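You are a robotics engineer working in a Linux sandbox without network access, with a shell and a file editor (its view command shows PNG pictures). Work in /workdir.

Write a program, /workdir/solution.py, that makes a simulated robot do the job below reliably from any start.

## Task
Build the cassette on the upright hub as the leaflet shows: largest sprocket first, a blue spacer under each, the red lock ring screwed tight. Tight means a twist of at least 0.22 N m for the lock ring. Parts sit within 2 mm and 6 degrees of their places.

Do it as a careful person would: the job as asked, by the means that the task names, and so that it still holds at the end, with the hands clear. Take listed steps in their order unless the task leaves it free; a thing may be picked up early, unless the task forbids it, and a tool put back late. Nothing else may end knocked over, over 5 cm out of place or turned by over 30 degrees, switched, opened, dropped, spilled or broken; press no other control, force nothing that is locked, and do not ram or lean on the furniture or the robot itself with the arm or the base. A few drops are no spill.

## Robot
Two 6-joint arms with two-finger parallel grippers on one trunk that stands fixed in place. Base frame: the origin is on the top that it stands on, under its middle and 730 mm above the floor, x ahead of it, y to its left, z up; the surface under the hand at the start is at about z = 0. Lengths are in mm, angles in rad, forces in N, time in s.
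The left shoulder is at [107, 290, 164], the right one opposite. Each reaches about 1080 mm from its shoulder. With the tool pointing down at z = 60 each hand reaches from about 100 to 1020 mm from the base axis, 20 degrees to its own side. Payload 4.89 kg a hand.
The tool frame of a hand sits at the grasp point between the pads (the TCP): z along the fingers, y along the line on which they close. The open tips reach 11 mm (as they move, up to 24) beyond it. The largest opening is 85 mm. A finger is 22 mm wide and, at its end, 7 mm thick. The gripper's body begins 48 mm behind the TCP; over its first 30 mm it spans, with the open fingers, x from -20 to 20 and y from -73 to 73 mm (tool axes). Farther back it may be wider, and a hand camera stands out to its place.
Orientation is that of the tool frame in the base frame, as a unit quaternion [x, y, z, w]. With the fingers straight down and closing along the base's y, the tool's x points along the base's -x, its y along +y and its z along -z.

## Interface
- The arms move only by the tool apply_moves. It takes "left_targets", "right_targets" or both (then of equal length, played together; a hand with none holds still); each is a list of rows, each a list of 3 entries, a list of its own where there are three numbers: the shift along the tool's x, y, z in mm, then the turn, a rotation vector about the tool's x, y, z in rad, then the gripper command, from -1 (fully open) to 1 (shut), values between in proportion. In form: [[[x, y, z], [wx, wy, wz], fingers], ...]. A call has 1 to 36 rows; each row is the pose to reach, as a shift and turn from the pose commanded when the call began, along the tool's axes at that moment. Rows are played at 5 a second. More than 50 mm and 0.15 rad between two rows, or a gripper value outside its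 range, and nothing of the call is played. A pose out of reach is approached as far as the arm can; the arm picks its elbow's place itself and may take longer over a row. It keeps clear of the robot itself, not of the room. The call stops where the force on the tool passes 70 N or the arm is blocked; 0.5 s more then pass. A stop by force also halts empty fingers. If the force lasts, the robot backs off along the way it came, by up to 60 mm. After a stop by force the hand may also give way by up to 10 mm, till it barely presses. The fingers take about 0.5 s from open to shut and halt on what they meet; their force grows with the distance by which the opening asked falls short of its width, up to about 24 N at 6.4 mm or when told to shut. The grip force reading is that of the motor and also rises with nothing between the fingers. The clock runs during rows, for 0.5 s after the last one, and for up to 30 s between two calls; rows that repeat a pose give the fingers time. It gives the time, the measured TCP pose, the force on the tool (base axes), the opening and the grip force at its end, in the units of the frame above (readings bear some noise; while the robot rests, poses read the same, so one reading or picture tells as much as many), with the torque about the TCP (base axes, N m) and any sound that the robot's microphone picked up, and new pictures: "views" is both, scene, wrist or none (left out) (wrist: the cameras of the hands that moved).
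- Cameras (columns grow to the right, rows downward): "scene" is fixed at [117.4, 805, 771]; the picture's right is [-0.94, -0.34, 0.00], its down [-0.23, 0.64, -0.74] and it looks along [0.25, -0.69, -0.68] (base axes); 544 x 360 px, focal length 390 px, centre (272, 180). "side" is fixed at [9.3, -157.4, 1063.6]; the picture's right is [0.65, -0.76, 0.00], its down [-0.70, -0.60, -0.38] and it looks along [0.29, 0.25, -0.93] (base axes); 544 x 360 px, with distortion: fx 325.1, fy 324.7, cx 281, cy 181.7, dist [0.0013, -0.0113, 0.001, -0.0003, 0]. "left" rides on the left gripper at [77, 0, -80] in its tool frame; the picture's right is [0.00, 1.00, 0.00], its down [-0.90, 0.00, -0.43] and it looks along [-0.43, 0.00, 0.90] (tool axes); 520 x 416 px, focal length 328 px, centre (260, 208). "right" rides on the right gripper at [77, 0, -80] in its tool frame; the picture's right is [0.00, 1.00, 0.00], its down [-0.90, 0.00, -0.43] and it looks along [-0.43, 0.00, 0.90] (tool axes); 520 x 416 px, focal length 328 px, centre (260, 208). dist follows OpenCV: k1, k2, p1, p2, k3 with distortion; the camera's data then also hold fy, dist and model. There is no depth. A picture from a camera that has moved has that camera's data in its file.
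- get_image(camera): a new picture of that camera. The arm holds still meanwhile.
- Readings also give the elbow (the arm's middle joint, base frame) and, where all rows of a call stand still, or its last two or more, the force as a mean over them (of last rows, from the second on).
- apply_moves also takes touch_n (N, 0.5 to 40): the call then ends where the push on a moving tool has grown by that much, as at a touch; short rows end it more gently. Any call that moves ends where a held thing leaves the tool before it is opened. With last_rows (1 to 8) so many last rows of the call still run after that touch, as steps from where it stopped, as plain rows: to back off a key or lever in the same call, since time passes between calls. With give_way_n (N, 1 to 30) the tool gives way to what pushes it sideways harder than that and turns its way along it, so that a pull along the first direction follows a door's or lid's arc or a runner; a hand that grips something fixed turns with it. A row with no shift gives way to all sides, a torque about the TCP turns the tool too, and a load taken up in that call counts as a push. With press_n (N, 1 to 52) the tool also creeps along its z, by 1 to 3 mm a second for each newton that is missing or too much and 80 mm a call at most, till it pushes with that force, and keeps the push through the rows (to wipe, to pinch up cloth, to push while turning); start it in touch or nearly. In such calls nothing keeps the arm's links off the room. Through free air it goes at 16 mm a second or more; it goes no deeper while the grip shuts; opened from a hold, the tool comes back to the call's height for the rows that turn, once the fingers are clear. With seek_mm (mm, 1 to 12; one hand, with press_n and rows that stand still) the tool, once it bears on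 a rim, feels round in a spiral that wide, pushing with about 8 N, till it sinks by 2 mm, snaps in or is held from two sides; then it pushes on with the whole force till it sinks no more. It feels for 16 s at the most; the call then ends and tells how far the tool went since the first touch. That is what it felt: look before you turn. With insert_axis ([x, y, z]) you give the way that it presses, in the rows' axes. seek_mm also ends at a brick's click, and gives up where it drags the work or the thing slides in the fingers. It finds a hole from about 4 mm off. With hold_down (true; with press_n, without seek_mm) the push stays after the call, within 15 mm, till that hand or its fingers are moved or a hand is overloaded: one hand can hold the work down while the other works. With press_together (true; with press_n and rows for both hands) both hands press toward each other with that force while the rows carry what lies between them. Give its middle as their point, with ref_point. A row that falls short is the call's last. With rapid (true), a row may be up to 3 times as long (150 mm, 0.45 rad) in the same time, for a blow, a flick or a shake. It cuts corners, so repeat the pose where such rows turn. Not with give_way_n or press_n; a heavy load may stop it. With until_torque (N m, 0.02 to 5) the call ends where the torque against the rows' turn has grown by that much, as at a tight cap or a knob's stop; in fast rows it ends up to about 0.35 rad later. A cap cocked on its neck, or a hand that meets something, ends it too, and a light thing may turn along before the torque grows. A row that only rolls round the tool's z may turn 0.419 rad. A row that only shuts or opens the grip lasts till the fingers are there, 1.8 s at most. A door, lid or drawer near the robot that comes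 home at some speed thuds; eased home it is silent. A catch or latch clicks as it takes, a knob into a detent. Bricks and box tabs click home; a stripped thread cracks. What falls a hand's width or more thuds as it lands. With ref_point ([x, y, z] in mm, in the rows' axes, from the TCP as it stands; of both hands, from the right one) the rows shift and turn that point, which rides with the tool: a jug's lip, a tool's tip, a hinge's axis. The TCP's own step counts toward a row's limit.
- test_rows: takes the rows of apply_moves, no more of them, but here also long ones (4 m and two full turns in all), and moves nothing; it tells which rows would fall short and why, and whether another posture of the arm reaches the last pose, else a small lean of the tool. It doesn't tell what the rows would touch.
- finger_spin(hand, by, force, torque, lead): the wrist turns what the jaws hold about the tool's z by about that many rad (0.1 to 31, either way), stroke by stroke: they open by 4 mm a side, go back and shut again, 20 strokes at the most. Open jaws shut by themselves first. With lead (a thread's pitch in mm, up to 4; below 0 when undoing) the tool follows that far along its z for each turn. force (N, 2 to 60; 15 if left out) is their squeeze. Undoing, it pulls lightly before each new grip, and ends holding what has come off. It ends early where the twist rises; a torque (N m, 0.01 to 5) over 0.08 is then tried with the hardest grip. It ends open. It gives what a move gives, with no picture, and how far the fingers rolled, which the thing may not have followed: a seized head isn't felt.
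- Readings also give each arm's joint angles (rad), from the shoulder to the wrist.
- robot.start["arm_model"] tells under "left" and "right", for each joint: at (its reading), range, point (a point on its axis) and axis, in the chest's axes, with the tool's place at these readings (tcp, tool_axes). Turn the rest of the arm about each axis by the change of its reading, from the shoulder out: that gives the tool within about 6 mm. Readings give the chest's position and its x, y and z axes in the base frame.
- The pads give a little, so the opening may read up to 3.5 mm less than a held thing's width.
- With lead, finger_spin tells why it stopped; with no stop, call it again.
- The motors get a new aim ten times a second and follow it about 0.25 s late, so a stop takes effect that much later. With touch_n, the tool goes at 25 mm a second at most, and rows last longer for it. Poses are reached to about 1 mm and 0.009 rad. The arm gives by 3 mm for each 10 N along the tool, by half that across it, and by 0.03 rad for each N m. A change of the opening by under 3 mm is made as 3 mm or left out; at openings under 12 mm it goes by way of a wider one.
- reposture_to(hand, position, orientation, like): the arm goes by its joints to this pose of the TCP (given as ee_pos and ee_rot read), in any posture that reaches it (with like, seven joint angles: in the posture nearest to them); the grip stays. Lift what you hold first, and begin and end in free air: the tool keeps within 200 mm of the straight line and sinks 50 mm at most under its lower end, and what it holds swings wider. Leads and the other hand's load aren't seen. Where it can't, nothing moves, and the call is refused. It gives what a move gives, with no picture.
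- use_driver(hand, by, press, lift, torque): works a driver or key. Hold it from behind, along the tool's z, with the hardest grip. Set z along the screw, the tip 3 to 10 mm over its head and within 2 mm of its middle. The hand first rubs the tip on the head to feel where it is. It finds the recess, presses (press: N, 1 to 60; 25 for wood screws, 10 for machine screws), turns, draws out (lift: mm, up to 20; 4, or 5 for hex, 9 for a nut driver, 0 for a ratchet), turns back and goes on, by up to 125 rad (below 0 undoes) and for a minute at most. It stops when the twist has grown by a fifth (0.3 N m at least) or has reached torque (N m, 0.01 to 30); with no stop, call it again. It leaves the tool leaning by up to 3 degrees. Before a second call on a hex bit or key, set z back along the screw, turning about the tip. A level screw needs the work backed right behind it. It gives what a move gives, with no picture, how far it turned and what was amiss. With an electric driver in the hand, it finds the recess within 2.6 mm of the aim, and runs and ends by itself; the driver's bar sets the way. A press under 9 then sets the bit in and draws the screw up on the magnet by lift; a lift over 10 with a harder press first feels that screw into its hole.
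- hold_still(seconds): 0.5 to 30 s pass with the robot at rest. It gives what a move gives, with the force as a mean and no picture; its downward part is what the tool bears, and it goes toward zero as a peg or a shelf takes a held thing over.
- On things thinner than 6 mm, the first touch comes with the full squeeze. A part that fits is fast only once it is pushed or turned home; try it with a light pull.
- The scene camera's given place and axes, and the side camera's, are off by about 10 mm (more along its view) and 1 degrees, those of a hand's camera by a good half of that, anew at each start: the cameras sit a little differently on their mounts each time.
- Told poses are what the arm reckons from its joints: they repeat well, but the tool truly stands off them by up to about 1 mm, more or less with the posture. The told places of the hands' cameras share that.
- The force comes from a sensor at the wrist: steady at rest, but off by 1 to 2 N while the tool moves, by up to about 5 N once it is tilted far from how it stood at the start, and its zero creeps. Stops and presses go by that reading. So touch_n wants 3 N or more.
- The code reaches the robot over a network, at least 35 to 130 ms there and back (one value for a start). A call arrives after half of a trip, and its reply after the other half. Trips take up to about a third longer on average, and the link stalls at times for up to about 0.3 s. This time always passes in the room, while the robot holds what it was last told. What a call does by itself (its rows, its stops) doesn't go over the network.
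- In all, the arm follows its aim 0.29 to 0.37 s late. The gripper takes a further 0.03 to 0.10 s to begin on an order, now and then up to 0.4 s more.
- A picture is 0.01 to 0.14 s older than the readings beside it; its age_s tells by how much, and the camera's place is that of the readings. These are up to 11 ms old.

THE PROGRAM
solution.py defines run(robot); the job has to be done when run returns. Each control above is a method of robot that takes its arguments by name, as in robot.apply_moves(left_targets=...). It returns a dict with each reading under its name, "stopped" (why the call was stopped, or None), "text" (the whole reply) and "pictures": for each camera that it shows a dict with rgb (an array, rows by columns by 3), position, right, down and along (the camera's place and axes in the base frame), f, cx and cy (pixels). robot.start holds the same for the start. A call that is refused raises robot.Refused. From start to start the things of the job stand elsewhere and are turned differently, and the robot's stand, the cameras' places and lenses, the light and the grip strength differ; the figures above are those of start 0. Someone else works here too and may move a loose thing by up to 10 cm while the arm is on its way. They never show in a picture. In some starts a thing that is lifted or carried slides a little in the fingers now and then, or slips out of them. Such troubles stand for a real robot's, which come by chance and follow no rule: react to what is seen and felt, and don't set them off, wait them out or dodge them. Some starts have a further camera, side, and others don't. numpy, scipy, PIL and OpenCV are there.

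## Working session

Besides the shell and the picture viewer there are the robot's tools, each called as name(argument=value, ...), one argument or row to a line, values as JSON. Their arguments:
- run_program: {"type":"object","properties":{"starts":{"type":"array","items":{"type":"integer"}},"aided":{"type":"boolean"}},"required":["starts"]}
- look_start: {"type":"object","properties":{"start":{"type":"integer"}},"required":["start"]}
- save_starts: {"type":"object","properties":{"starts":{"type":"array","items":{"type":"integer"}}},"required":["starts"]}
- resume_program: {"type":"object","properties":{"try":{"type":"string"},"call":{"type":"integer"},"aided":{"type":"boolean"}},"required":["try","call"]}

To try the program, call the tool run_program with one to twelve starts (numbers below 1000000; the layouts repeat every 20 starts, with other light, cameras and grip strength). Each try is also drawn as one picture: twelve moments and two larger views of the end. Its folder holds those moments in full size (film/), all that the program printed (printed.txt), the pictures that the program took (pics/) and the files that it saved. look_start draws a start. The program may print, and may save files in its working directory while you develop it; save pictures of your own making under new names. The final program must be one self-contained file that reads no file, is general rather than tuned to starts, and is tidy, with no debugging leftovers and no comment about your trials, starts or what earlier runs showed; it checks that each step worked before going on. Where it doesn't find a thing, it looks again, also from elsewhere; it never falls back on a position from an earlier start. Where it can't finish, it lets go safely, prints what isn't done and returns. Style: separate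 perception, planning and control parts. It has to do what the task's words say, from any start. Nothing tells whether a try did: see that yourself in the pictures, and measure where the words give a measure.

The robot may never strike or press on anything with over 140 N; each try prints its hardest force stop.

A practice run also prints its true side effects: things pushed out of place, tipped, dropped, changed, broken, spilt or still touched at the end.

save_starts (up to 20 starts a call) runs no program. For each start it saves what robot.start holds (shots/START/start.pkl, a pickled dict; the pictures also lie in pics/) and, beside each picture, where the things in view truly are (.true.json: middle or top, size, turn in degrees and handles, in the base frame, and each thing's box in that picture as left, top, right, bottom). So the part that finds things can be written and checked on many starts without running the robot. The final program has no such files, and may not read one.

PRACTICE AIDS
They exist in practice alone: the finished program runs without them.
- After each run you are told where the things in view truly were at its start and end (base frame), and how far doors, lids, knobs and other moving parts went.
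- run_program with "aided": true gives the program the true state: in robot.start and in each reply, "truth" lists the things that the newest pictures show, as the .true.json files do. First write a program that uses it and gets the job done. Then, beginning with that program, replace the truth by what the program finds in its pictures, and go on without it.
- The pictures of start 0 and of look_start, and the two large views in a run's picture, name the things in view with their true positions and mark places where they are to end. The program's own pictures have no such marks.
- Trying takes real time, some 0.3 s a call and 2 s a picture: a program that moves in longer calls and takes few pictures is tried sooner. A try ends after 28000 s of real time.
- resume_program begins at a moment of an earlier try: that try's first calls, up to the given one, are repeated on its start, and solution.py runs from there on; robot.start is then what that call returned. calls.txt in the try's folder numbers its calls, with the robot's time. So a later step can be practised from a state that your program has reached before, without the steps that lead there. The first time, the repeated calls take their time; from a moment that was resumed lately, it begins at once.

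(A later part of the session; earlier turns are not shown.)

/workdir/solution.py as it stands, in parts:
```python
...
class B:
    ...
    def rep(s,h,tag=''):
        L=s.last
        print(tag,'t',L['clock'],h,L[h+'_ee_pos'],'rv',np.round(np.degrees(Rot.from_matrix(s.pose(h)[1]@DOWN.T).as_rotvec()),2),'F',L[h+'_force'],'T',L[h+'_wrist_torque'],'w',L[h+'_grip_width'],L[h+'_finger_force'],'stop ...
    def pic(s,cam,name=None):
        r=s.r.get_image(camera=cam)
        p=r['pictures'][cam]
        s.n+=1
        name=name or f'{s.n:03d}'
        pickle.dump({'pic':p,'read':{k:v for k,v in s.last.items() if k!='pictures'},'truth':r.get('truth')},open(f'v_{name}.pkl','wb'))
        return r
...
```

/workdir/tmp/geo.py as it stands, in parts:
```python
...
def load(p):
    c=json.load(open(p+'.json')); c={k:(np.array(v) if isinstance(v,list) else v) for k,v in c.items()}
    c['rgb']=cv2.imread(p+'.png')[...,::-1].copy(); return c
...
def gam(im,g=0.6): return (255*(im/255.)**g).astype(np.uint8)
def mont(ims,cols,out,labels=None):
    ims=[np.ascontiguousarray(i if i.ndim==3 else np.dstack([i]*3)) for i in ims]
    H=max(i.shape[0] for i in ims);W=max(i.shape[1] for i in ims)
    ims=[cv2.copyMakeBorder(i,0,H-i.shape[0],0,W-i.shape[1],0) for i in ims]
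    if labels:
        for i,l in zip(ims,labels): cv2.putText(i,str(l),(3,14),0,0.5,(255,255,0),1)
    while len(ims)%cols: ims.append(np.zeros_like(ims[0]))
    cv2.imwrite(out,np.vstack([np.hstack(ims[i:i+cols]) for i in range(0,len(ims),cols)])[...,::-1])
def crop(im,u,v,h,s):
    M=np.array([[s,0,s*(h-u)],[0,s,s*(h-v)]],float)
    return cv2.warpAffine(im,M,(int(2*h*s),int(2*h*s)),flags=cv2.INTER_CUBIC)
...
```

View /workdir/tmp/a.png

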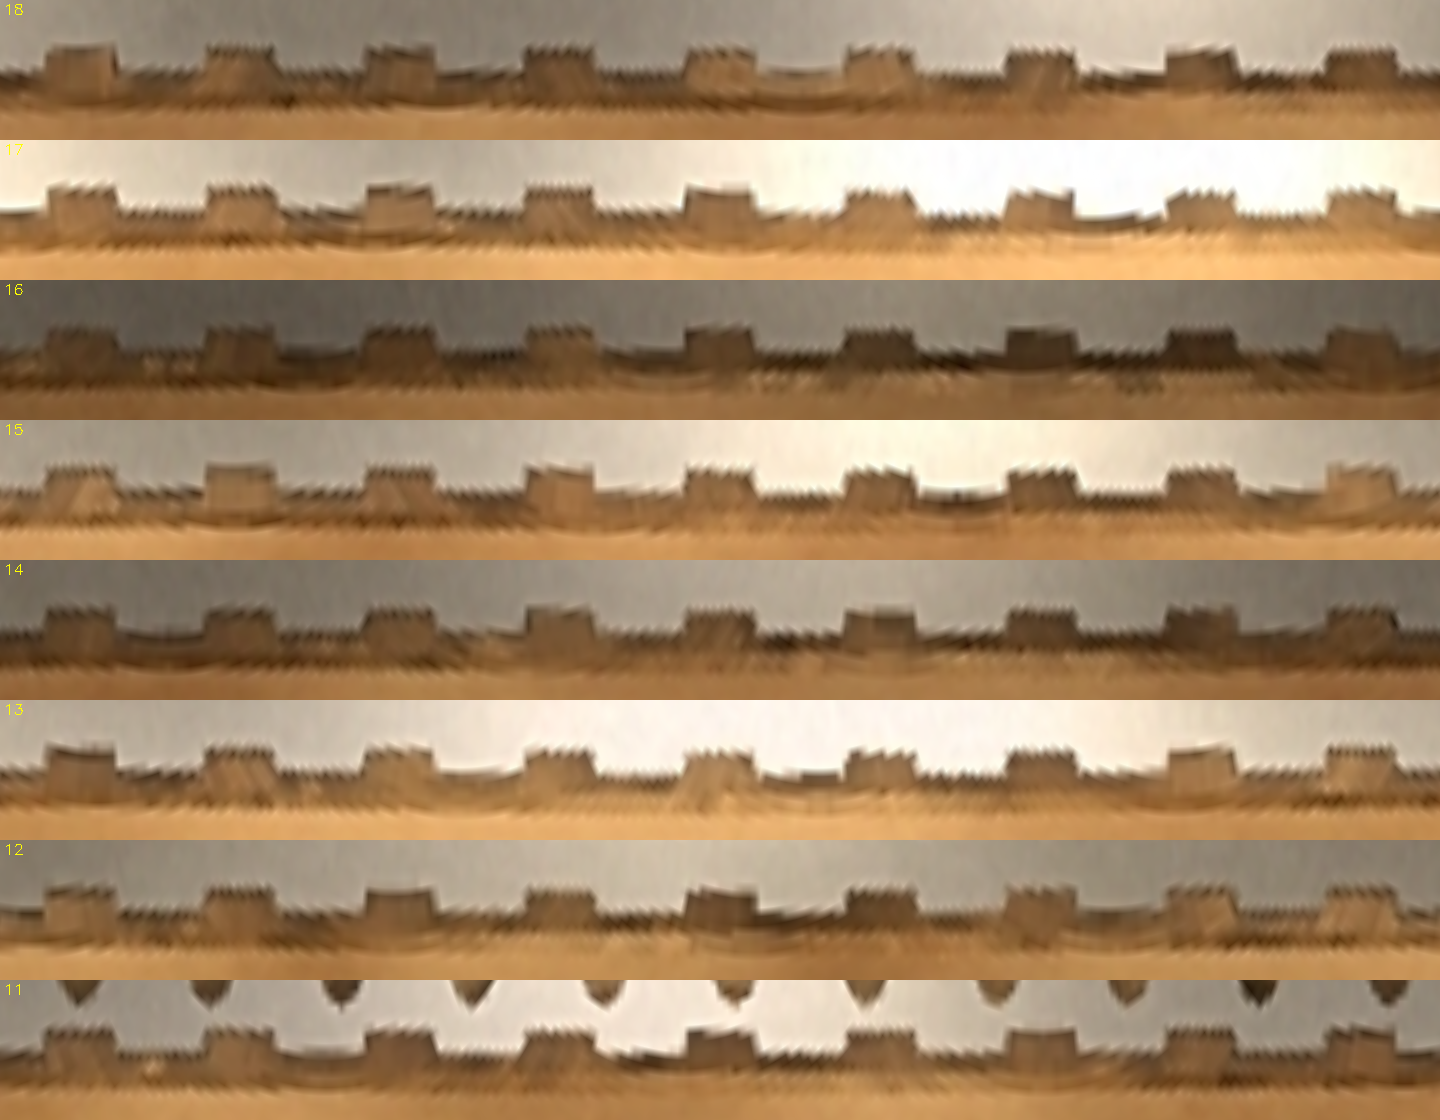

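```bash
cd /workdir
mkdir -p src && cat > src/10_head.py <<'E'
"""Build a bicycle cassette on an upright hub with two arms.

Lengths are in mm and angles in rad, in the robot's base frame unless a name says otherwise.
The file has three parts: perception (pictures to poses), planning (poses to grasps and
paths) and control (arms, and the steps of the job with their checks).
"""
from dataclasses import dataclass

import cv2
import numpy as np
from scipy.ndimage import gaussian_filter, map_coordinates, maximum_filter
from scipy.optimize import least_squares
from scipy.signal import fftconvolve
from scipy.spatial.transform import Rotation

# Heights of the work place.
BOARD_TOP = 12.0
POST_SEAT = 24.0

# The hub, with heights above the underside of its plate.
PLATE_HALF = (75.0, 50.0)
PLATE_THICKNESS = 12.0
FLANGE_RADIUS, FLANGE_HEIGHT = 29.9, 72.8
RIM_RADIUS, RIM_HEIGHT = 15.1, 120.5
AXLE_RADIUS, AXLE_HEIGHT = 6.05, 126.9
SPLINES = 9

# The sprockets. A tooth's outline is given about the pitch circle, from gap to tip.
TOOTH_COUNTS = range(18, 10, -1)
CHAIN_PITCH = 12.7
TOOTH_OUTLINE = (-3.78, -3.65, -3.35, -2.6, -1.47, -0.3, 0.72, 1.97, 2.47, 2.77, 2.95)
BORE_RADIUS, NOTCH_RADIUS, NOTCH_WIDTH = 16.35, 17.45, np.radians(17.3)

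# The gripper, in its tool frame.
FULL_OPENING = 85.3
CAMERA_PLACE = np.array([77.0, 0.0, -80.0])
CAMERA_LEAN = 0.444

UP = np.array([0.0, 0.0, 1.0])


class Trouble(Exception):
    """A step cannot be completed."""


def turn(vector):
    return Rotation.from_rotvec(vector).as_matrix()


def wrap(angle, period=2 * np.pi):
    return (angle + period / 2) % period - period / 2


def heading(angle):
    """Level unit vectors at the given angles."""
    angle = np.asarray(angle, float)
    return np.stack([np.cos(angle), np.sin(angle), np.zeros_like(angle)], -1)


@dataclass(frozen=True)
class Pose:
    """A place p and axes R (as columns). a @ b is b, given in a's frame, seen from outside."""
    p: np.ndarray
    R: np.ndarray

    @staticmethod
    def level(p, yaw=0.0):
        return Pose(np.array(p, float), turn(UP * yaw))

    def __matmul__(self, other):
        return Pose(self.p + self.R @ other.p, self.R @ other.R)

    def inverse(self):
        return Pose(-self.R.T @ self.p, self.R.T)

    def apply(self, points):
        return np.asarray(points) @ self.R.T + self.p

    def shifted(self, shift):
        return Pose(self.p + shift, self.R)

    def at_height(self, z):
        return Pose(np.array([self.p[0], self.p[1], z]), self.R)

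    def nudged(self, step):
        """This pose after a shift (step[:3]) and turn (step[3:]) along its own axes."""
        return self @ Pose(np.array(step[:3], float), turn(step[3:]))

    def step_to(self, other):
        local = self.inverse() @ other
        return np.r_[local.p, Rotation.from_matrix(local.R).as_rotvec()]

    @property
    def yaw(self):
        return float(np.arctan2(self.R[1, 0] - self.R[0, 1], self.R[0, 0] + self.R[1, 1]))

    @property
    def tilt(self):
        return float(np.arccos(np.clip(self.R[2, 2], -1, 1)))


IDENTITY = Pose.level([0, 0, 0])
FINGERS_DOWN = Pose(np.zeros(3), np.diag([-1.0, 1.0, -1.0]))


def tip_reach(opening):
    """How far the finger tips stand beyond the TCP: they swing on links as the jaws move."""
    return float(np.sqrt(57.15 ** 2 - (opening / 2 - 5) ** 2) - 32.7)


E
cat > src/20_percep.py <<'E'
# ======================================================================================
# Perception
# ======================================================================================

class View:
    """One picture of a hand's camera. mount is how the camera sits off its told place."""

    def __init__(self, picture, opening, mount=IDENTITY):
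        axes = np.stack([picture['right'], picture['down'], picture['along']], 1)
        self.told = Pose(np.array(picture['position'], float), Rotation.from_matrix(axes).as_matrix())
        self.tool = self.told @ self.camera_in_tool().inverse()
        self.focal = float(picture['f'])
        self.centre = np.array([picture['cx'], picture['cy']], float)
        self.opening = opening
        self.rgb = np.asarray(picture['rgb'])
        red, green, blue = np.moveaxis(np.log(self.rgb.astype(np.float32) + 8), 2, 0)
        channels = {'light': (red + green + blue) / 3, 'blue': blue - red, 'green': green - red,
                    'red': red - green}
        self.channels = {name: gaussian_filter(image, 0.6) for name, image in channels.items()}
        self.set_mount(mount)

    @staticmethod
    def camera_in_tool():
        s, c = np.sin(CAMERA_LEAN), np.cos(CAMERA_LEAN)
        return Pose(CAMERA_PLACE, np.array([[0, -c, -s], [1, 0, 0], [0, -s, c]]))

    def set_mount(self, mount):
        self.camera = self.told @ mount
        self.hidden = self._finger_mask()

    def project(self, points, camera=None):
        camera = camera or self.camera
        local = (np.asarray(points) - camera.p) @ camera.R
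        return self.centre + self.focal * local[..., :2] / np.maximum(local[..., 2:], 1.0)

    def on_level(self, pixel, z):
        """The point at height z that shows at this pixel."""
        ray = self.camera.R @ np.r_[(np.asarray(pixel) - self.centre) / self.focal, 1.0]
        return self.camera.p + ray * (z - self.camera.p[2]) / ray[2]

    def sample(self, channel, pixels):
        """Values at these pixels; nan outside the picture and on the hand's own fingers."""
        where = [pixels[..., 1] - 0.5, pixels[..., 0] - 0.5]
        values = map_coordinates(self.channels[channel], where, order=1, cval=np.nan)
        values[map_coordinates(self.hidden, where, order=0) > 0] = np.nan
        return values

    def _finger_mask(self):
        mask = np.zeros(self.rgb.shape[:2], np.uint8)
        half, tip = self.opening / 2, tip_reach(self.opening)
        boxes = [(12, half - 0.5, half + 9, tip - 42, tip + 1), (12, half + 4, half + 16, tip - 50, tip - 6),
                 (19, min(half, 25), 78, -60, tip - 36)]
        for wide, inner, outer, back, front in boxes:
            for side in (-1, 1):
                corners = [[x, side * y, z] for x in (-wide, wide) for y in (inner, outer) for z in (back, front)]
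                pixels = np.round(self.project(self.tool.apply(corners)) - 0.5).astype(np.int32)
                cv2.fillConvexPoly(mask, cv2.convexHull(pixels), 1)
        return mask


@dataclass
class Contour:
    """Edge points of a thing in its own frame, with level normals that point out of the material.

    The channel's value falls by at least contrast along the normal. A wall of the given depth
    hangs below the points; where it faces the camera, its lower edge is the outline.
    With far_only, the points whose wall faces the camera are left out.
    """
    points: np.ndarray
    normals: np.ndarray
    channel: str
    contrast: float
    wall: float = 0.0
    far_only: bool = False

    def seen_from(self, eye):
        facing = np.sum((eye - self.points) * self.normals, 1) > 0
        keep = ~facing if self.far_only else np.ones(len(facing), bool)
        return (self.points - np.outer(facing, UP * self.wall))[keep], self.normals[keep]


def circle(radius, z, channel, contrast, inward=False, count=72, **options):
    out = heading(np.arange(count) * 2 * np.pi / count)
    return Contour(out * radius + UP * z, -out if inward else out, channel, contrast, **options)


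def locate_edges(view, contour, pose, reach):
    """Look up to reach pixels across the contour for its edge.

    Returns the model points, where each was found, the normals in the picture, and whether
    each could be seen and was found.
    """
    points, normals = contour.seen_from(pose.inverse().apply(view.camera.p))
    pixels = view.project(pose.apply(points))
    along = view.project(pose.apply(points + 0.1 * np.cross(UP, normals))) - pixels
    outward = view.project(pose.apply(points + 0.1 * normals)) - pixels
    across = along[:, ::-1] * [-1, 1] / (np.linalg.norm(along, axis=1, keepdims=True) + 1e-9)
    across *= np.where(np.sum(across * outward, 1) < 0, -1, 1)[:, None]
    offsets = np.arange(-reach - 1.25, reach + 1.26, 0.25)
    profile = view.sample(contour.channel, pixels[:, None] + across[:, None] * offsets[:, None])
    fall, offsets = profile[:, :-8] - profile[:, 8:], offsets[4:-4]
    visible = ~np.isnan(fall[:, len(offsets) // 2])
    fall = np.nan_to_num(fall, nan=np.inf)
    before, here, after = fall[:, :-2], fall[:, 1:-1], fall[:, 2:]
    peak = (here >= before) & (here > after) & np.isfinite(here)
    merit = np.where(peak, here, 0) * np.exp(-0.5 * (offsets[1:-1] / reach) ** 2)
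    best = (np.arange(len(points)), merit.argmax(1))
    found = visible & peak[best] & (here[best] > contour.contrast)
    a, b, c = (np.where(found, values[best], 0) for values in (before, here, after))
    shift = offsets[1:-1][best[1]] + 0.125 * (a - c) / np.minimum(a - 2 * b + c, -1e-6)
    return points, pixels + across * shift[:, None], across, visible, found


@dataclass
class Fit:
    """A fitted pose, and for each contour how many points were in sight and on an edge."""
    pose: Pose
    visible: np.ndarray
    matched: np.ndarray
    mount: Pose = IDENTITY

    def share(self, contours=slice(None)):
        return float(np.sum(self.matched[contours]) / max(np.sum(self.visible[contours]), 20))


def fit_contours(views, contours, pose, freedom, reaches=(5, 3, 2, 1.5), mount=None):
    """Move a model till its contours lie on the edges in the views.

    freedom is how far each of the six coordinates (along the model's axes) may be off the given
    pose. With a mount, the camera's mount is fitted too, from that one on.
    """
    freedom = np.array(freedom, float)
    if mount is not None:
        freedom = np.r_[freedom, [10.0] * 3, [0.03] * 3]
    free = freedom > 0

    def unpack(x):
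        step = np.zeros(len(free))
        step[free] = x * freedom[free]
        return pose.nudged(step[:6]), None if mount is None else mount.nudged(step[6:])

    def misfits(x, edges):
        model, seat = unpack(x)
        cameras = {view: view.camera if seat is None else view.told @ seat for view in views}
        return [np.sum((view.project(model.apply(points), cameras[view]) - pixels) * across, 1)
                for view, (points, pixels, across, _, _) in edges]

    def residuals(x, edges, scale):
        errors = np.concatenate([e[edge[4]] for e, (_, edge) in zip(misfits(x, edges), edges)])
        return np.r_[np.sign(errors) * scale * np.sqrt(np.log1p((errors / scale) ** 2)), x]

    x = np.zeros(free.sum())
    for reach in reaches:
        edges = [(view, locate_edges(view, c, unpack(x)[0], reach)) for view in views for c in contours]
        x = least_squares(residuals, x, args=(edges, max(0.5, reach / 3)), max_nfev=25, xtol=1e-4).x
        if mount is not None:
            for view in views:
                view.set_mount(unpack(x)[1])
    counts = [(edge[3].sum(), np.sum(edge[4] & (np.abs(e) < 0.9)))
              for e, (_, edge) in zip(misfits(x, edges), edges)]
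    visible, matched = np.reshape(counts, (len(views), len(contours), 2)).sum(0).T
    return Fit(unpack(x)[0], visible, matched, unpack(x)[1] or IDENTITY)


def plate_contour():
    points, normals = [], []
    for side in range(4):
        out, along = heading(side * np.pi / 2), heading((side + 1) * np.pi / 2)
        spread = np.arange(4 - PLATE_HALF[1 - side % 2], PLATE_HALF[1 - side % 2] - 3, 4)
        points.append(out * PLATE_HALF[side % 2] + np.outer(spread, along) + UP * PLATE_THICKNESS)
        normals.append(np.tile(out, (len(spread), 1)))
    return Contour(np.vstack(points), np.vstack(normals), 'green', 0.1, wall=PLATE_THICKNESS)


PLATE = plate_contour()
FLANGE = circle(FLANGE_RADIUS, FLANGE_HEIGHT, 'light', 0.12)
AXLE = circle(AXLE_RADIUS, AXLE_HEIGHT, 'light', 0.12, count=48)
RIM = circle(RIM_RADIUS, RIM_HEIGHT, 'light', 0.12, inward=True)


def sprocket_contours(teeth):
    pitch_radius = CHAIN_PITCH / 2 / np.sin(np.pi / teeth)

    def outline(angle):
        phase = np.abs(wrap(angle * teeth / (2 * np.pi), 1))
        return heading(angle) * (pitch_radius + np.interp(phase, np.linspace(0, 0.5, 11), TOOTH_OUTLINE))[:, None]

    angles = (np.arange(teeth)[:, None] + [0, .17, .22, .27, .32, .5, .68, .73, .78, .83]).ravel() * 2 * np.pi / teeth
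    normals = np.cross(outline(angles + 0.25 / teeth) - outline(angles - 0.25 / teeth), UP)
    rim = Contour(outline(angles), normals / np.linalg.norm(normals, axis=1, keepdims=True), 'blue', 0.08)
    angles = (np.arange(SPLINES)[:, None] + [-.1, 0, .1, .35, .45, .55, .65]).ravel() * 2 * np.pi / SPLINES
    radii = np.where(np.abs(wrap(angles, 2 * np.pi / SPLINES)) < NOTCH_WIDTH / 2, NOTCH_RADIUS, BORE_RADIUS)
    return [rim, Contour(heading(angles) * radii[:, None], -heading(angles), 'blue', 0.08)]


def spacer_contours(outer=20.5, inner=17.6, wall=3.0):
    return [circle(outer, 0, 'blue', 0.15, wall=wall), circle(inner, 0, 'blue', 0.15, inward=True, wall=wall)]


E
cat > src/40_arm.py <<'E'
# ======================================================================================
# Control
# ======================================================================================

class Arm:
    """One arm. It keeps track of the commanded pose, since rows are given relative to that."""

    def __init__(self, robot, side):
        self.robot, self.side = robot, side
        self.reading = robot.start
        self.mount = IDENTITY
        self.aim, self.aim_doubt = self.pose, 1.0
        self.fingers = 1 - 2 * min(self.opening / FULL_OPENING, 1.0)

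    def _read(self, name):
        return self.reading[f'{self.side}_{name}']

    @property
    def pose(self):
        return Pose(np.array(self._read('ee_pos'), float), Rotation.from_quat(self._read('ee_rot')).as_matrix())

    @property
    def opening(self):
        return float(self._read('grip_width'))

    @property
    def force(self):
        return np.array(self._read('force'), float)

    def look(self):
        picture = self.robot.get_image(camera=self.side)['pictures'][self.side]
        return View(picture, self.opening, self.mount)

    def play(self, poses, **options):
        """Play up to 36 poses as rows. Returns why the call was stopped, or None."""
        start = self.aim
        steps = [start.step_to(pose) for pose in poses]
        rows = [[step[:3].tolist(), step[3:].tolist(), self.fingers] for step in steps]
        self.reading = self.robot.apply_moves(**{f'{self.side}_targets': rows}, views='none', **options)
        stopped, goal = self.reading['stopped'], poses[-1]
        travel = np.linalg.norm(goal.p - start.p)
        if stopped and 'as far along' in stopped and travel > 0:
            line = (goal.p - start.p) / travel
            self.aim = goal.shifted(line * ((self.pose.p - goal.p) @ line))
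            return stopped
        error = goal.step_to(self.pose)
        if stopped or 'press_n' in options or np.linalg.norm(error[:3]) > 2.5 or np.linalg.norm(error[3:]) > 0.03:
            self.aim, self.aim_doubt = self.pose, 1.0
        elif travel > 10 and not options:
            doubt = self.aim_doubt + (travel / 400) ** 2
            self.aim_doubt = doubt / (doubt + 1)
            self.aim = goal.nudged(error * self.aim_doubt)
        else:
            self.aim = goal
        return stopped

    def move(self, *stations, stride=30.0, swing=0.13, settle=0, **options):
        """Go through the stations in straight lines; stride and swing are the most for a row."""
        poses, last = [], self.aim
        for station in stations:
            step = last.step_to(station)
            count = int(np.ceil(max(np.linalg.norm(step[:3]) / stride, np.linalg.norm(step[3:]) / swing, 1)))
            poses += [last.nudged(step * (k + 1) / count) for k in range(count)]
            last = station
        poses += [last] * settle
        for first in range(0, len(poses), 36):
            stopped = self.play(poses[first:first + 36], **options)
            if stopped:
                return stopped
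        return None

    def set_opening(self, opening):
        self.fingers = float(np.clip(1 - 2 * opening / FULL_OPENING, -1, 1))
        self.play([self.aim] * 3)


E
cat > src/dev_base.py <<'E'

# ---- dev
import pickle
_n=[0]
def save(view,name):
    _n[0]+=1
    pickle.dump(dict(pic=dict(rgb=view.rgb,position=view.told.p,right=view.told.R[:,0],down=view.told.R[:,1],along=view.told.R[:,2],f=view.focal,cx=view.centre[0],cy=view.centre[1]),opening=view.opening,mount=(view.told.inverse()@view.camera).__dict__),open(f'v_{name}.pkl','wb'))
    return view
def rep(a,tag=''):
    L=a.reading;h=a.side
    print(tag,'t',L['clock'],h[0],L[h+'_ee_pos'],'F',L[h+'_force'],'T',L[h+'_wrist_torque'],'w',L[h+'_grip_width'],L[h+'_finger_force'],(L['stopped'] or '')[:70],[l for l in L['text'].split('\n') if 'sound' in l or 'hear' in l])
def ps(P): return f'{np.round(P.p,2)} yaw {np.degrees(P.yaw):.2f} tilt {np.round(np.degrees(P.R[:2,2]),2)}'
def tool(p,yaw=0,lean=0): return Pose(np.array(p,float),turn(UP*yaw)@turn([0,lean,0])@FINGERS_DOWN.R)
def eye(p,yaw=0,lean=CAMERA_LEAN):
    t=tool(p,yaw,lean); return t.shifted(-t.R@CAMERA_PLACE)
E
cat > src/dev1.py <<'E'
def calib(a,hub):
    top=hub.p+UP*AXLE_HEIGHT
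    V=[]
    for i,T in enumerate([eye(top+UP*150),tool(top+UP*45,1.2),tool(top+UP*45,-1.2),tool(top+UP*30,0),tool(top+UP*90+[-30,0,0],0,-0.25)]):
        a.move(T); V.append(save(a.look(),f'cal{a.side}{i}'))
    f=fit_contours(V,[PLATE],hub,[10,10,2,0,0,.2],(20,12,8,5,3),mount=IDENTITY)
    f=fit_contours(V,[PLATE,FLANGE,AXLE,RIM],f.pose,[10,10,2,0,0,.2],(4,3,2,1.5,1.5),mount=f.mount)
    a.mount=f.mount
    print(a.side,ps(f.pose),f.visible,f.matched,np.round(IDENTITY.step_to(f.mount),4))
    return f.pose
def run(robot):
    L,R=Arm(robot,'left'),Arm(robot,'right')
    park={L:tool([330,330,220]),R:tool([330,-160,220])}
    for a in (L,R): a.move(park[a].at_height(330),park[a])
    hub={}
    for a in (L,R):
        hub[a]=calib(a,Pose.level([335,96,12],-np.pi/2)); a.move(park[a])
    SP=[(220,235),(220,325),(220,415),(315,235),(315,325),(315,415),(410,235),(410,325)]
    S={18:(417,-40,-90),17:(213,-145,-73),16:(417,-250,-56),15:(315,-145,-39),14:(417,-145,-22),13:(213,-40,-5),12:(315,-250,12),11:(315,-40,29)}
    for k,N in enumerate((18,17,16)):
      for a in (L,R):
        H=hub[a]; dz=H.p[2]-12
        if a is L: C=spacer_contours(); th=3; P=Pose.level([*SP[7-k],27+dz],-np.pi/2); w=41
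        else: C=sprocket_contours(N); th=1.8; P=Pose.level([*S[N][:2],25.8+dz],np.radians(S[N][2])); w=2*(6.35/np.sin(np.pi/N)+2)
        tag=f'{a.side[0]}{N}'
        a.set_opening(min(85.3,w+16))
        a.move(tool(P.p,P.yaw+np.pi/2).at_height(200),tool(P.p,P.yaw+np.pi/2).at_height(70))
        v=save(a.look(),tag+'pre'); f=fit_contours([v],C,P,[5,5,0,0,0,.1 if a is R else 0]); print(tag,'pre',ps(f.pose),f.visible,f.matched)
        P=f.pose
        f=fit_contours([v],C,P,[5,5,5,.1,.1,.1 if a is R else 0]); print(tag,'pre6',ps(f.pose),f.visible,f.matched)
        G=tool(P.p+UP*(tip_reach(w)-th-2.5),P.yaw+np.pi/2)
        a.move(G,stride=10); a.set_opening(0); rep(a,'grasp')
        v=save(a.look(),tag+'grip'); f=fit_contours([v],C,P,[5,5,5,.1,.1,.1 if a is R else 0]); print(tag,'grip',ps(f.pose),f.visible,f.matched)
        held=v.tool.inverse()@P
        print('held',ps(FINGERS_DOWN@held))
        a.move(G.shifted(UP*10),stride=4); rep(a,'lift')
        T=tool(H.p+UP*(AXLE_HEIGHT+8+tip_reach(w)),H.yaw+np.pi/2)
        a.move(G.at_height(T.p[2]),T.shifted([-100,0,0])); rep(a,'carry')
        v=save(a.look(),tag+'wood'); f=fit_contours([v],C,v.tool@held,[5,5,5,.1,.1,.1 if a is R else 0]); print(tag,'wood',ps(FINGERS_DOWN@v.tool.inverse()@f.pose),f.visible,f.matched)
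        f=fit_contours([v],C,v.tool@held,[5,5,0,.1,.1,.1 if a is R else 0]); print(tag,'wood z fixed',ps(FINGERS_DOWN@v.tool.inverse()@f.pose),f.visible,f.matched)
        held=v.tool.inverse()@f.pose
        a.move(T)
        v=save(a.look(),tag+'hover'); f=fit_contours([v],C,v.tool@held,[5,5,5,.1,.1,.1 if a is R else 0],(3,2,1.5)); print(tag,'hover',ps(FINGERS_DOWN@v.tool.inverse()@f.pose),f.visible,f.matched)
        f=fit_contours([v],[PLATE,AXLE,RIM],H,[5,5,0,0,0,.1]); print(tag,'hub',ps(f.pose),f.visible,f.matched); H=f.pose
        def at(z): return Pose.level(H.p+UP*(z+th),H.yaw)@held.inverse()
        a.move(at(RIM_HEIGHT+2),stride=3); rep(a,'above'); save(a.look(),tag+'above')
        a.move(at(RIM_HEIGHT-6),stride=1,touch_n=3); rep(a,'enter');print('part bottom',(a.pose@held).p-UP*th-H.p); save(a.look(),tag+'enter')
        a.move(at(RIM_HEIGHT-45),stride=2,touch_n=3); rep(a,'down');print('part bottom',(a.pose@held).p-UP*th-H.p); save(a.look(),tag+'down')
        a.set_opening(min(85.3,w+12)); rep(a,'open')
        a.move(T); v=save(a.look(),tag+'after')
        f=fit_contours([v],[PLATE,AXLE,RIM],H,[5,5,0,0,0,.1]); print(tag,'hub after',ps(f.pose),f.visible,f.matched)
        a.move(T.at_height(200),park[a])
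E
cat src/10_head.py src/20_percep.py src/40_arm.py src/dev_base.py src/dev1.py > solution.py
```

```text
(no output)
```

run_program(
  starts=[0],
  aided=true,
)

```text
start 0: the program ran to its end; ended at 191 s after 150 calls; force stops 0; side effects: none; picture: runs/006_start0/film.png
truly, at the start (base frame, mm): cassette spacer middle [220.0, 235.0, 26.0], turned -90.0 degrees; eighteen tooth sprocket middle [417.0, -40.0, 25.0], turned -90.0 degrees; cassette spacer middle [220.0, 325.0, 26.0], turned -90.0 degrees; seventeen tooth sprocket middle [213.0, -145.0, 25.0], turned -73.0 degrees; cassette spacer middle [220.0, 415.0, 26.0], turned -90.0 degrees; sixteen tooth sprocket middle [417.0, -250.0, 25.0], turned -56.0 degrees; cassette spacer middle [315.0, 235.0, 26.0], turned -90.0 degrees; fifteen tooth sprocket middle [315.0, -145.0, 25.0], turned -39.0 degrees; cassette spacer middle [315.0, 325.0, 26.0], turned -90.0 degrees; fourteen tooth sprocket middle [417.0, -145.0, 25.0], turned -22.0 degrees; cassette spacer middle [315.0, 415.0, 26.0], turned -90.0 degrees; thirteen tooth sprocket middle [213.0, -40.0, 25.0], turned -5.0 degrees; cassette spacer middle [410.0, 235.0, 26.0], turned -90.0 degrees; twelve tooth sprocket middle [315.0, -250.0, 25.0], turned 12.0 degrees; cassette spacer middle [410.0, 325.0, 26.0], turned -90.0 degrees; eleven tooth sprocket middle [315.0, -40.0, 25.0], turned 29.0 degrees
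truly, at the end (base frame, mm): cassette spacer middle [220.0, 235.0, 26.0], turned -90.0 degrees; eighteen tooth sprocket middle [335.0, 95.0, 100.0], turned -91.0 degrees; cassette spacer middle [220.0, 325.0, 26.0], turned -90.0 degrees; seventeen tooth sprocket middle [335.0, 95.0, 105.0], turned -91.0 degrees; cassette spacer middle [220.0, 415.0, 26.0], turned -90.0 degrees; sixteen tooth sprocket middle [335.0, 96.0, 133.0], turned -90.0 degrees; cassette spacer middle [315.0, 235.0, 26.0], turned -90.0 degrees; fifteen tooth sprocket middle [315.0, -145.0, 25.0], turned -39.0 degrees; cassette spacer middle [315.0, 325.0, 26.0], turned -90.0 degrees; fourteen tooth sprocket middle [417.0, -145.0, 25.0], turned -22.0 degrees; cassette spacer middle [335.0, 95.0, 107.0], turned -91.0 degrees; thirteen tooth sprocket middle [213.0, -40.0, 25.0], turned -5.0 degrees; cassette spacer middle [335.0, 95.0, 102.0], turned -90.0 degrees; twelve tooth sprocket middle [315.0, -250.0, 25.0], turned 12.0 degrees; cassette spacer middle [335.0, 95.0, 97.0], turned -91.0 degrees; eleven tooth sprocket middle [315.0, -40.0, 25.0], turned 29.0 degrees
02 -1.545e+01] yaw -90.14 tilt [-0.79  0.15] [50 72] [15 60]
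l16 hub [335.04  94.59  12.96] yaw -89.73 tilt [0. 0.] [120  48  72] [57 42 40]
above t 156.6 l [335.2, 94.4, 157.0] F [0.3, 0.0, 0.2] T [-0.01, 0.06, 0.01] w 40.8 23.7  []
enter t 159.3 l [334.5, 94.9, 149.9] F [0.3, 0.1, 0.6] T [0.05, 0.1, 0.01] w 40.8 23.7 stopped in row 9 (left hand): the force on the tool changed by as much []
part bottom [-9.73028649e-02  4.94146544e-01  1.15570054e+02]
down t 160.5 l [334.5, 94.9, 149.9] F [0.6, 0.0, 0.8] T [0.03, 0.08, 0.01] w 40.8 23.7 stopped in row 3 (left hand): the force on the tool changed by as much []
part bottom [-9.73028649e-02  4.94146544e-01  1.15570054e+02]
open t 162.1 l [334.5, 94.9, 149.9] F [0.4, 0.1, 0.6] T [0.01, 0.08, 0.01] w 52.7 0.0  []
l16 hub after [334.45  94.61  12.96] yaw -90.07 tilt [0. 0.] [120  48  72] [51 48 67]
r16 pre [ 416.3  -248.81   25.5 ] yaw -56.02 tilt [0. 0.] [160  63] [140  63]
r16 pre6 [ 415.9  -249.08   26.18] yaw -56.03 tilt [-0.17 -0.23] [160  63] [149  62]
grasp t 173.0 r [415.9, -249.4, 37.6] F [1.0, -0.4, -0.3] T [0.04, 0.11, 0.0] w 68.7 24.3  []
r16 grip [ 415.37 -248.17   27.39] yaw -55.97 tilt [ 1.82 -2.68] [141  63] [134  58]
held [ -0.13  -1.12 -11.91] yaw -90.02 tilt [ 0.   -0.05]
lift t 174.4 r [416.1, -249.3, 47.0] F [0.4, -0.4, -0.5] T [0.05, 0.05, -0.03] w 68.7 23.7  []
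carry t 178.6 r [235.1, 96.0, 163.0] F [0.4, 0.2, -0.5] T [-0.04, 0.01, 0.0] w 68.7 24.0  []
r16 wood [ -0.63  -0.04 -10.5 ] yaw -90.04 tilt [-1.16 -2.66] [141  63] [52 12]
r16 wood z fixed [  0.39   0.06 -11.9 ] yaw -89.95 tilt [-1.87 -2.93] [143  63] [50  8]
r16 hover [-3.60e-01 -1.00e-02 -1.01e+01] yaw -89.92 tilt [ 0.01 -3.41] [141  63] [65 37]
r16 hub [335.    96.17  11.7 ] yaw -89.98 tilt [0. 0.] [120  48  72] [55 46 32]
above t 182.2 r [335.5, 97.0, 148.4] F [0.2, 0.3, -0.9] T [-0.04, -0.01, 0.0] w 68.7 23.5  []
enter t 183.8 r [335.3, 96.8, 146.1] F [0.8, 0.0, -0.2] T [-0.04, -0.01, -0.01] w 68.7 23.9 stopped in row 5 (right hand): the force on the tool changed by as muc []
part bottom [3.26366698e-01 4.39853180e-02 1.20705748e+02]
down t 184.9 r [335.3, 96.8, 146.1] F [0.5, 0.3, 0.2] T [-0.05, 0.02, 0.0] w 68.7 24.3 stopped in row 3 (right hand): the force on the tool changed by as muc []
part bottom [3.26366698e-01 4.39853180e-02 1.20705748e+02]
open t 186.6 r [335.3, 96.8, 146.1] F [0.5, -0.4, -0.2] T [0.03, 0.03, -0.01] w 80.9 0.0  []
r16 hub after [334.79  96.18  11.7 ] yaw -90.01 tilt [0. 0.] [120  48  72] [56 48 55]
```

```bash
cd /workdir && cut -c1-170 runs/006_start0/printed.txt | head -75; python3 - <<'E'
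import sys; sys.path.insert(0,'tmp')
from geo import *
import pickle
def L(n): return pickle.load(open(f'runs/006_start0/v_{n}.pkl','rb'))['pic']['rgb']
n=['l18wood','l18hover','l18above','l18down','r17wood','r17hover','r17above','r17down','r16wood','r16hover','r16enter','r16after']
mont([gam(crop(L(k),260,270,125,1.8),0.7) for k in n],4,'tmp/a.png',n)
E
```

```text
left [334.65  94.57  12.96] yaw -89.89 tilt [0. 0.] [600 360 240 360] [438 214 187 272] [-2.8550e-01 -3.2526e+00 -2.5995e+00 -6.0000e-04  5.3000e-03 -7.6000e-03]
right [334.82  96.15  11.7 ] yaw -90.04 tilt [0. 0.] [600 360 240 360] [447 225 196 280] [-1.9988e+00 -3.3071e+00 -6.4352e+00 -1.2000e-03 -1.9000e-03  4.8000e-03]
l18 pre [409.34 324.64  27.96] yaw -90.00 tilt [0. 0.] [72 72] [68 69]
l18 pre6 [410.28 324.66  26.32] yaw -90.00 tilt [-2.18  0.41] [72 72] [70 72]
grasp t 48.6 l [409.4, 324.9, 44.9] F [0.4, 0.0, 0.6] T [-0.02, 0.05, 0.01] w 40.8 22.9  []
l18 grip [410.79 324.44  26.15] yaw -90.00 tilt [-3.62 -0.09] [55 72] [36 65]
held [  0.03   0.33 -17.72] yaw -89.82 tilt [0.06 0.21]
lift t 50.0 l [409.5, 324.8, 54.6] F [0.3, 0.1, -0.3] T [-0.03, 0.04, -0.01] w 40.8 23.9  []
carry t 53.6 l [234.6, 94.9, 170.3] F [0.5, 0.3, 0.0] T [-0.05, 0.08, 0.01] w 40.8 23.8  []
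l18 wood [ -0.51  -0.06 -17.18] yaw -89.82 tilt [0.81 0.69] [54 72] [31 44]
l18 wood z fixed [ -0.11  -0.06 -17.72] yaw -89.82 tilt [0.37 0.51] [54 72] [30 40]
l18 hover [ -2.42   0.06 -14.59] yaw -89.81 tilt [-0.03  0.73] [50 72] [14 63]
l18 hub [334.89  94.43  12.96] yaw -89.82 tilt [0. 0.] [120  48  72] [65 44 37]
above t 57.2 l [334.5, 94.5, 156.6] F [0.6, -0.3, 0.2] T [0.04, 0.08, 0.02] w 40.8 23.8  []
enter t 59.8 l [334.5, 94.5, 150.0] F [-0.6, 0.2, 0.9] T [0.04, 0.05, 0.03] w 40.8 23.6 stopped in row 9 (left hand): the force on the tool changed by as much []
part bottom [ -0.36271709   0.19162318 116.31646858]
down t 60.9 l [334.4, 94.5, 150.0] F [0.1, 0.2, 0.7] T [0.04, 0.07, 0.02] w 40.8 23.6 stopped in row 2 (left hand): the force on the tool changed by as much []
part bottom [ -0.46271709   0.19162318 116.31646858]
open t 62.5 l [334.7, 93.9, 149.9] F [0.3, 0.2, 0.1] T [-0.03, 0.05, 0.03] w 52.7 0.0  []
l18 hub after [334.75  94.32  12.96] yaw -89.94 tilt [0. 0.] [120  48  72] [65 47 66]
r18 pre [416.63 -39.03  25.5 ] yaw -90.09 tilt [0. 0.] [180  63] [165  60]
r18 pre6 [416.17 -39.03  26.25] yaw -90.09 tilt [-0.23  0.02] [180  63] [173  60]
grasp t 73.4 r [416.0, -39.2, 34.6] F [0.6, 0.7, 0.5] T [-0.11, 0.05, -0.03] w 76.8 23.9  []
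r18 grip [416.14 -38.02  26.52] yaw -90.00 tilt [-0.   -1.64] [161  63] [135  61]
held [ 0.76 -1.05 -8.96] yaw -90.16 tilt [ 0.11 -0.11]
lift t 74.9 r [416.8, -39.0, 45.0] F [-0.1, -0.2, -0.3] T [0.01, -0.04, -0.02] w 76.8 23.4  []
carry t 78.0 r [234.3, 96.1, 159.8] F [0.6, -0.1, 0.2] T [0.04, 0.06, -0.01] w 76.8 23.6  []
r18 wood [ 0.04 -0.07 -7.88] yaw -90.08 tilt [-0.09 -1.94] [160  63] [101  12]
r18 wood z fixed [ 0.42  0.04 -8.96] yaw -90.22 tilt [-1.5  -1.76] [161  63] [101  11]
r18 hover [ 0.27 -0.08 -7.93] yaw -89.99 tilt [ 0.02 -2.1 ] [160  63] [69 34]
r18 hub [335.09  96.12  11.7 ] yaw -89.87 tilt [0. 0.] [120  48  72] [55 48 27]
above t 81.8 r [334.6, 96.1, 145.0] F [-0.1, 0.1, 0.0] T [-0.03, -0.03, -0.02] w 76.8 23.3  []
enter t 83.5 r [335.0, 96.6, 143.8] F [0.0, 0.4, 0.3] T [-0.06, -0.04, -0.01] w 76.8 23.9 stopped in row 5 (right hand): the force on the tool changed by as muc []
part bottom [7.87819936e-02 2.14585821e-01 1.21342054e+02]
down t 84.7 r [335.0, 96.6, 143.8] F [0.0, 0.1, 0.4] T [-0.01, -0.03, -0.01] w 76.8 23.8 stopped in row 3 (right hand): the force on the tool changed by as muc []
part bottom [7.87819936e-02 2.14585821e-01 1.21342054e+02]
open t 86.3 r [334.1, 96.3, 144.0] F [-0.7, 0.1, -0.3] T [-0.02, -0.12, -0.02] w 85.3 0.1  []
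r18 hub after [335.01  96.02  11.7 ] yaw -89.69 tilt [0. 0.] [120  48  72] [51 48 55]
l17 pre [409.5  234.65  27.96] yaw -90.00 tilt [0. 0.] [72 72] [68 58]
l17 pre6 [410.33 234.63  26.53] yaw -90.00 tilt [-2.31  0.06] [72 72] [64 72]
grasp t 97.8 l [410.1, 234.5, 45.0] F [0.4, -0.5, 0.6] T [0.07, 0.07, 0.01] w 40.8 23.6  []
l17 grip [410.97 234.31  25.79] yaw -90.00 tilt [-3.7  -0.06] [56 72] [38 66]
held [ -0.49   0.49 -17.54] yaw -90.12 tilt [ 0.23 -0.  ]
lift t 99.3 l [409.9, 234.6, 54.7] F [0.5, 0.2, -0.4] T [-0.05, 0.08, -0.01] w 40.8 24.2  []
carry t 102.4 l [234.7, 93.8, 170.2] F [0.3, 0.3, -0.3] T [-0.06, 0.06, 0.0] w 40.8 24.4  []
l17 wood [ -1.13  -0.13 -16.95] yaw -90.12 tilt [0.14 0.81] [54 72] [26 61]
l17 wood z fixed [ -0.7   -0.14 -17.54] yaw -90.12 tilt [-0.41  0.64] [54 72] [26 55]
l17 hover [ -2.01   0.09 -15.98] yaw -90.11 tilt [-1.18  0.39] [51 72] [16 61]
l17 hub [334.84  94.51  12.96] yaw -89.98 tilt [0. 0.] [120  48  72] [53 44 40]
above t 106.0 l [335.3, 94.5, 156.1] F [0.5, 0.3, 0.6] T [-0.04, 0.08, 0.0] w 40.8 23.4  []
enter t 108.6 l [335.4, 94.7, 148.1] F [-0.3, 0.2, 0.1] T [0.03, 0.06, 0.02] w 40.8 23.6  []
part bottom [ -0.23891216   0.22044261 114.60182262]
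down t 110.6 l [335.4, 94.8, 138.3] F [0.9, 0.6, 0.2] T [-0.05, 0.08, 0.0] w 40.8 23.7 stopped in row 7 (left hand): the force on the tool changed by as much []
part bottom [ -0.23891216   0.32044261 104.80182262]
open t 112.2 l [335.3, 94.7, 139.2] F [0.6, 0.3, 0.2] T [-0.05, 0.08, 0.0] w 52.7 0.1  []
l17 hub after [334.63  94.72  12.96] yaw -89.76 tilt [0. 0.] [120  48  72] [52 48 61]
r17 pre [ 212.33 -143.92   25.5 ] yaw -73.05 tilt [0. 0.] [170  63] [154  60]
r17 pre6 [ 211.94 -144.04   26.06] yaw -73.07 tilt [-0.34 -0.12] [170  63] [162  60]
grasp t 123.2 r [212.3, -143.9, 35.9] F [0.0, -0.4, 0.8] T [0.03, -0.04, -0.01] w 72.8 23.8  []
r17 grip [ 211.83 -143.2    26.41] yaw -73.10 tilt [ 0.15 -0.83] [151  63] [137  60]
held [  0.11  -0.89 -10.02] yaw -90.16 tilt [ 0.01 -0.11]
lift t 124.6 r [212.5, -144.2, 45.9] F [-0.3, -0.5, -0.9] T [0.08, -0.06, 0.0] w 72.8 23.5  []
carry t 128.0 r [235.0, 95.8, 162.2] F [-0.6, -0.2, 0.0] T [0.03, -0.12, -0.01] w 72.8 23.8  []
r17 wood [-0.13 -0.07 -9.37] yaw -90.17 tilt [-0.39 -1.07] [152  63] [70 15]
r17 wood z fixed [  0.27  -0.06 -10.02] yaw -90.13 tilt [-0.98 -0.96] [152  63] [63 19]
r17 hover [-0.02 -0.02 -9.17] yaw -90.19 tilt [-0.05 -0.91] [151  63] [66 39]
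r17 hub [334.74  96.05  11.7 ] yaw -90.14 tilt [0. 0.] [120  48  72] [53 47 20]
above t 131.7 r [334.7, 96.0, 146.4] F [0.2, 0.7, -0.7] T [-0.1, 0.03, 0.0] w 72.8 23.7  []
enter t 133.3 r [335.0, 96.1, 145.0] F [-0.2, -0.5, 0.3] T [0.07, -0.07, 0.0] w 72.8 23.7 stopped in row 5 (right hand): the force on the tool changed by as muc []
part bottom [  0.40110022  -0.16344598 121.48047124]
down t 134.5 r [335.1, 96.1, 145.0] F [-0.1, -0.5, 0.2] T [0.1, -0.05, 0.0] w 72.8 23.4 stopped in row 3 (right hand): the force on the tool changed by as muc []
part bottom [  0.50110022  -0.16344598 121.48047124]
open t 136.1 r [335.0, 96.1, 144.9] F [-0.3, -0.1, 0.2] T [0.02, -0.07, 0.0] w 84.7 0.0  []
r17 hub after [334.8   96.15  11.7 ] yaw -89.88 tilt [0. 0.] [120  48  72] [55 47 67]
l16 pre [314.46 414.61  27.96] yaw -90.00 tilt [0. 0.] [72 72] [56 64]
```

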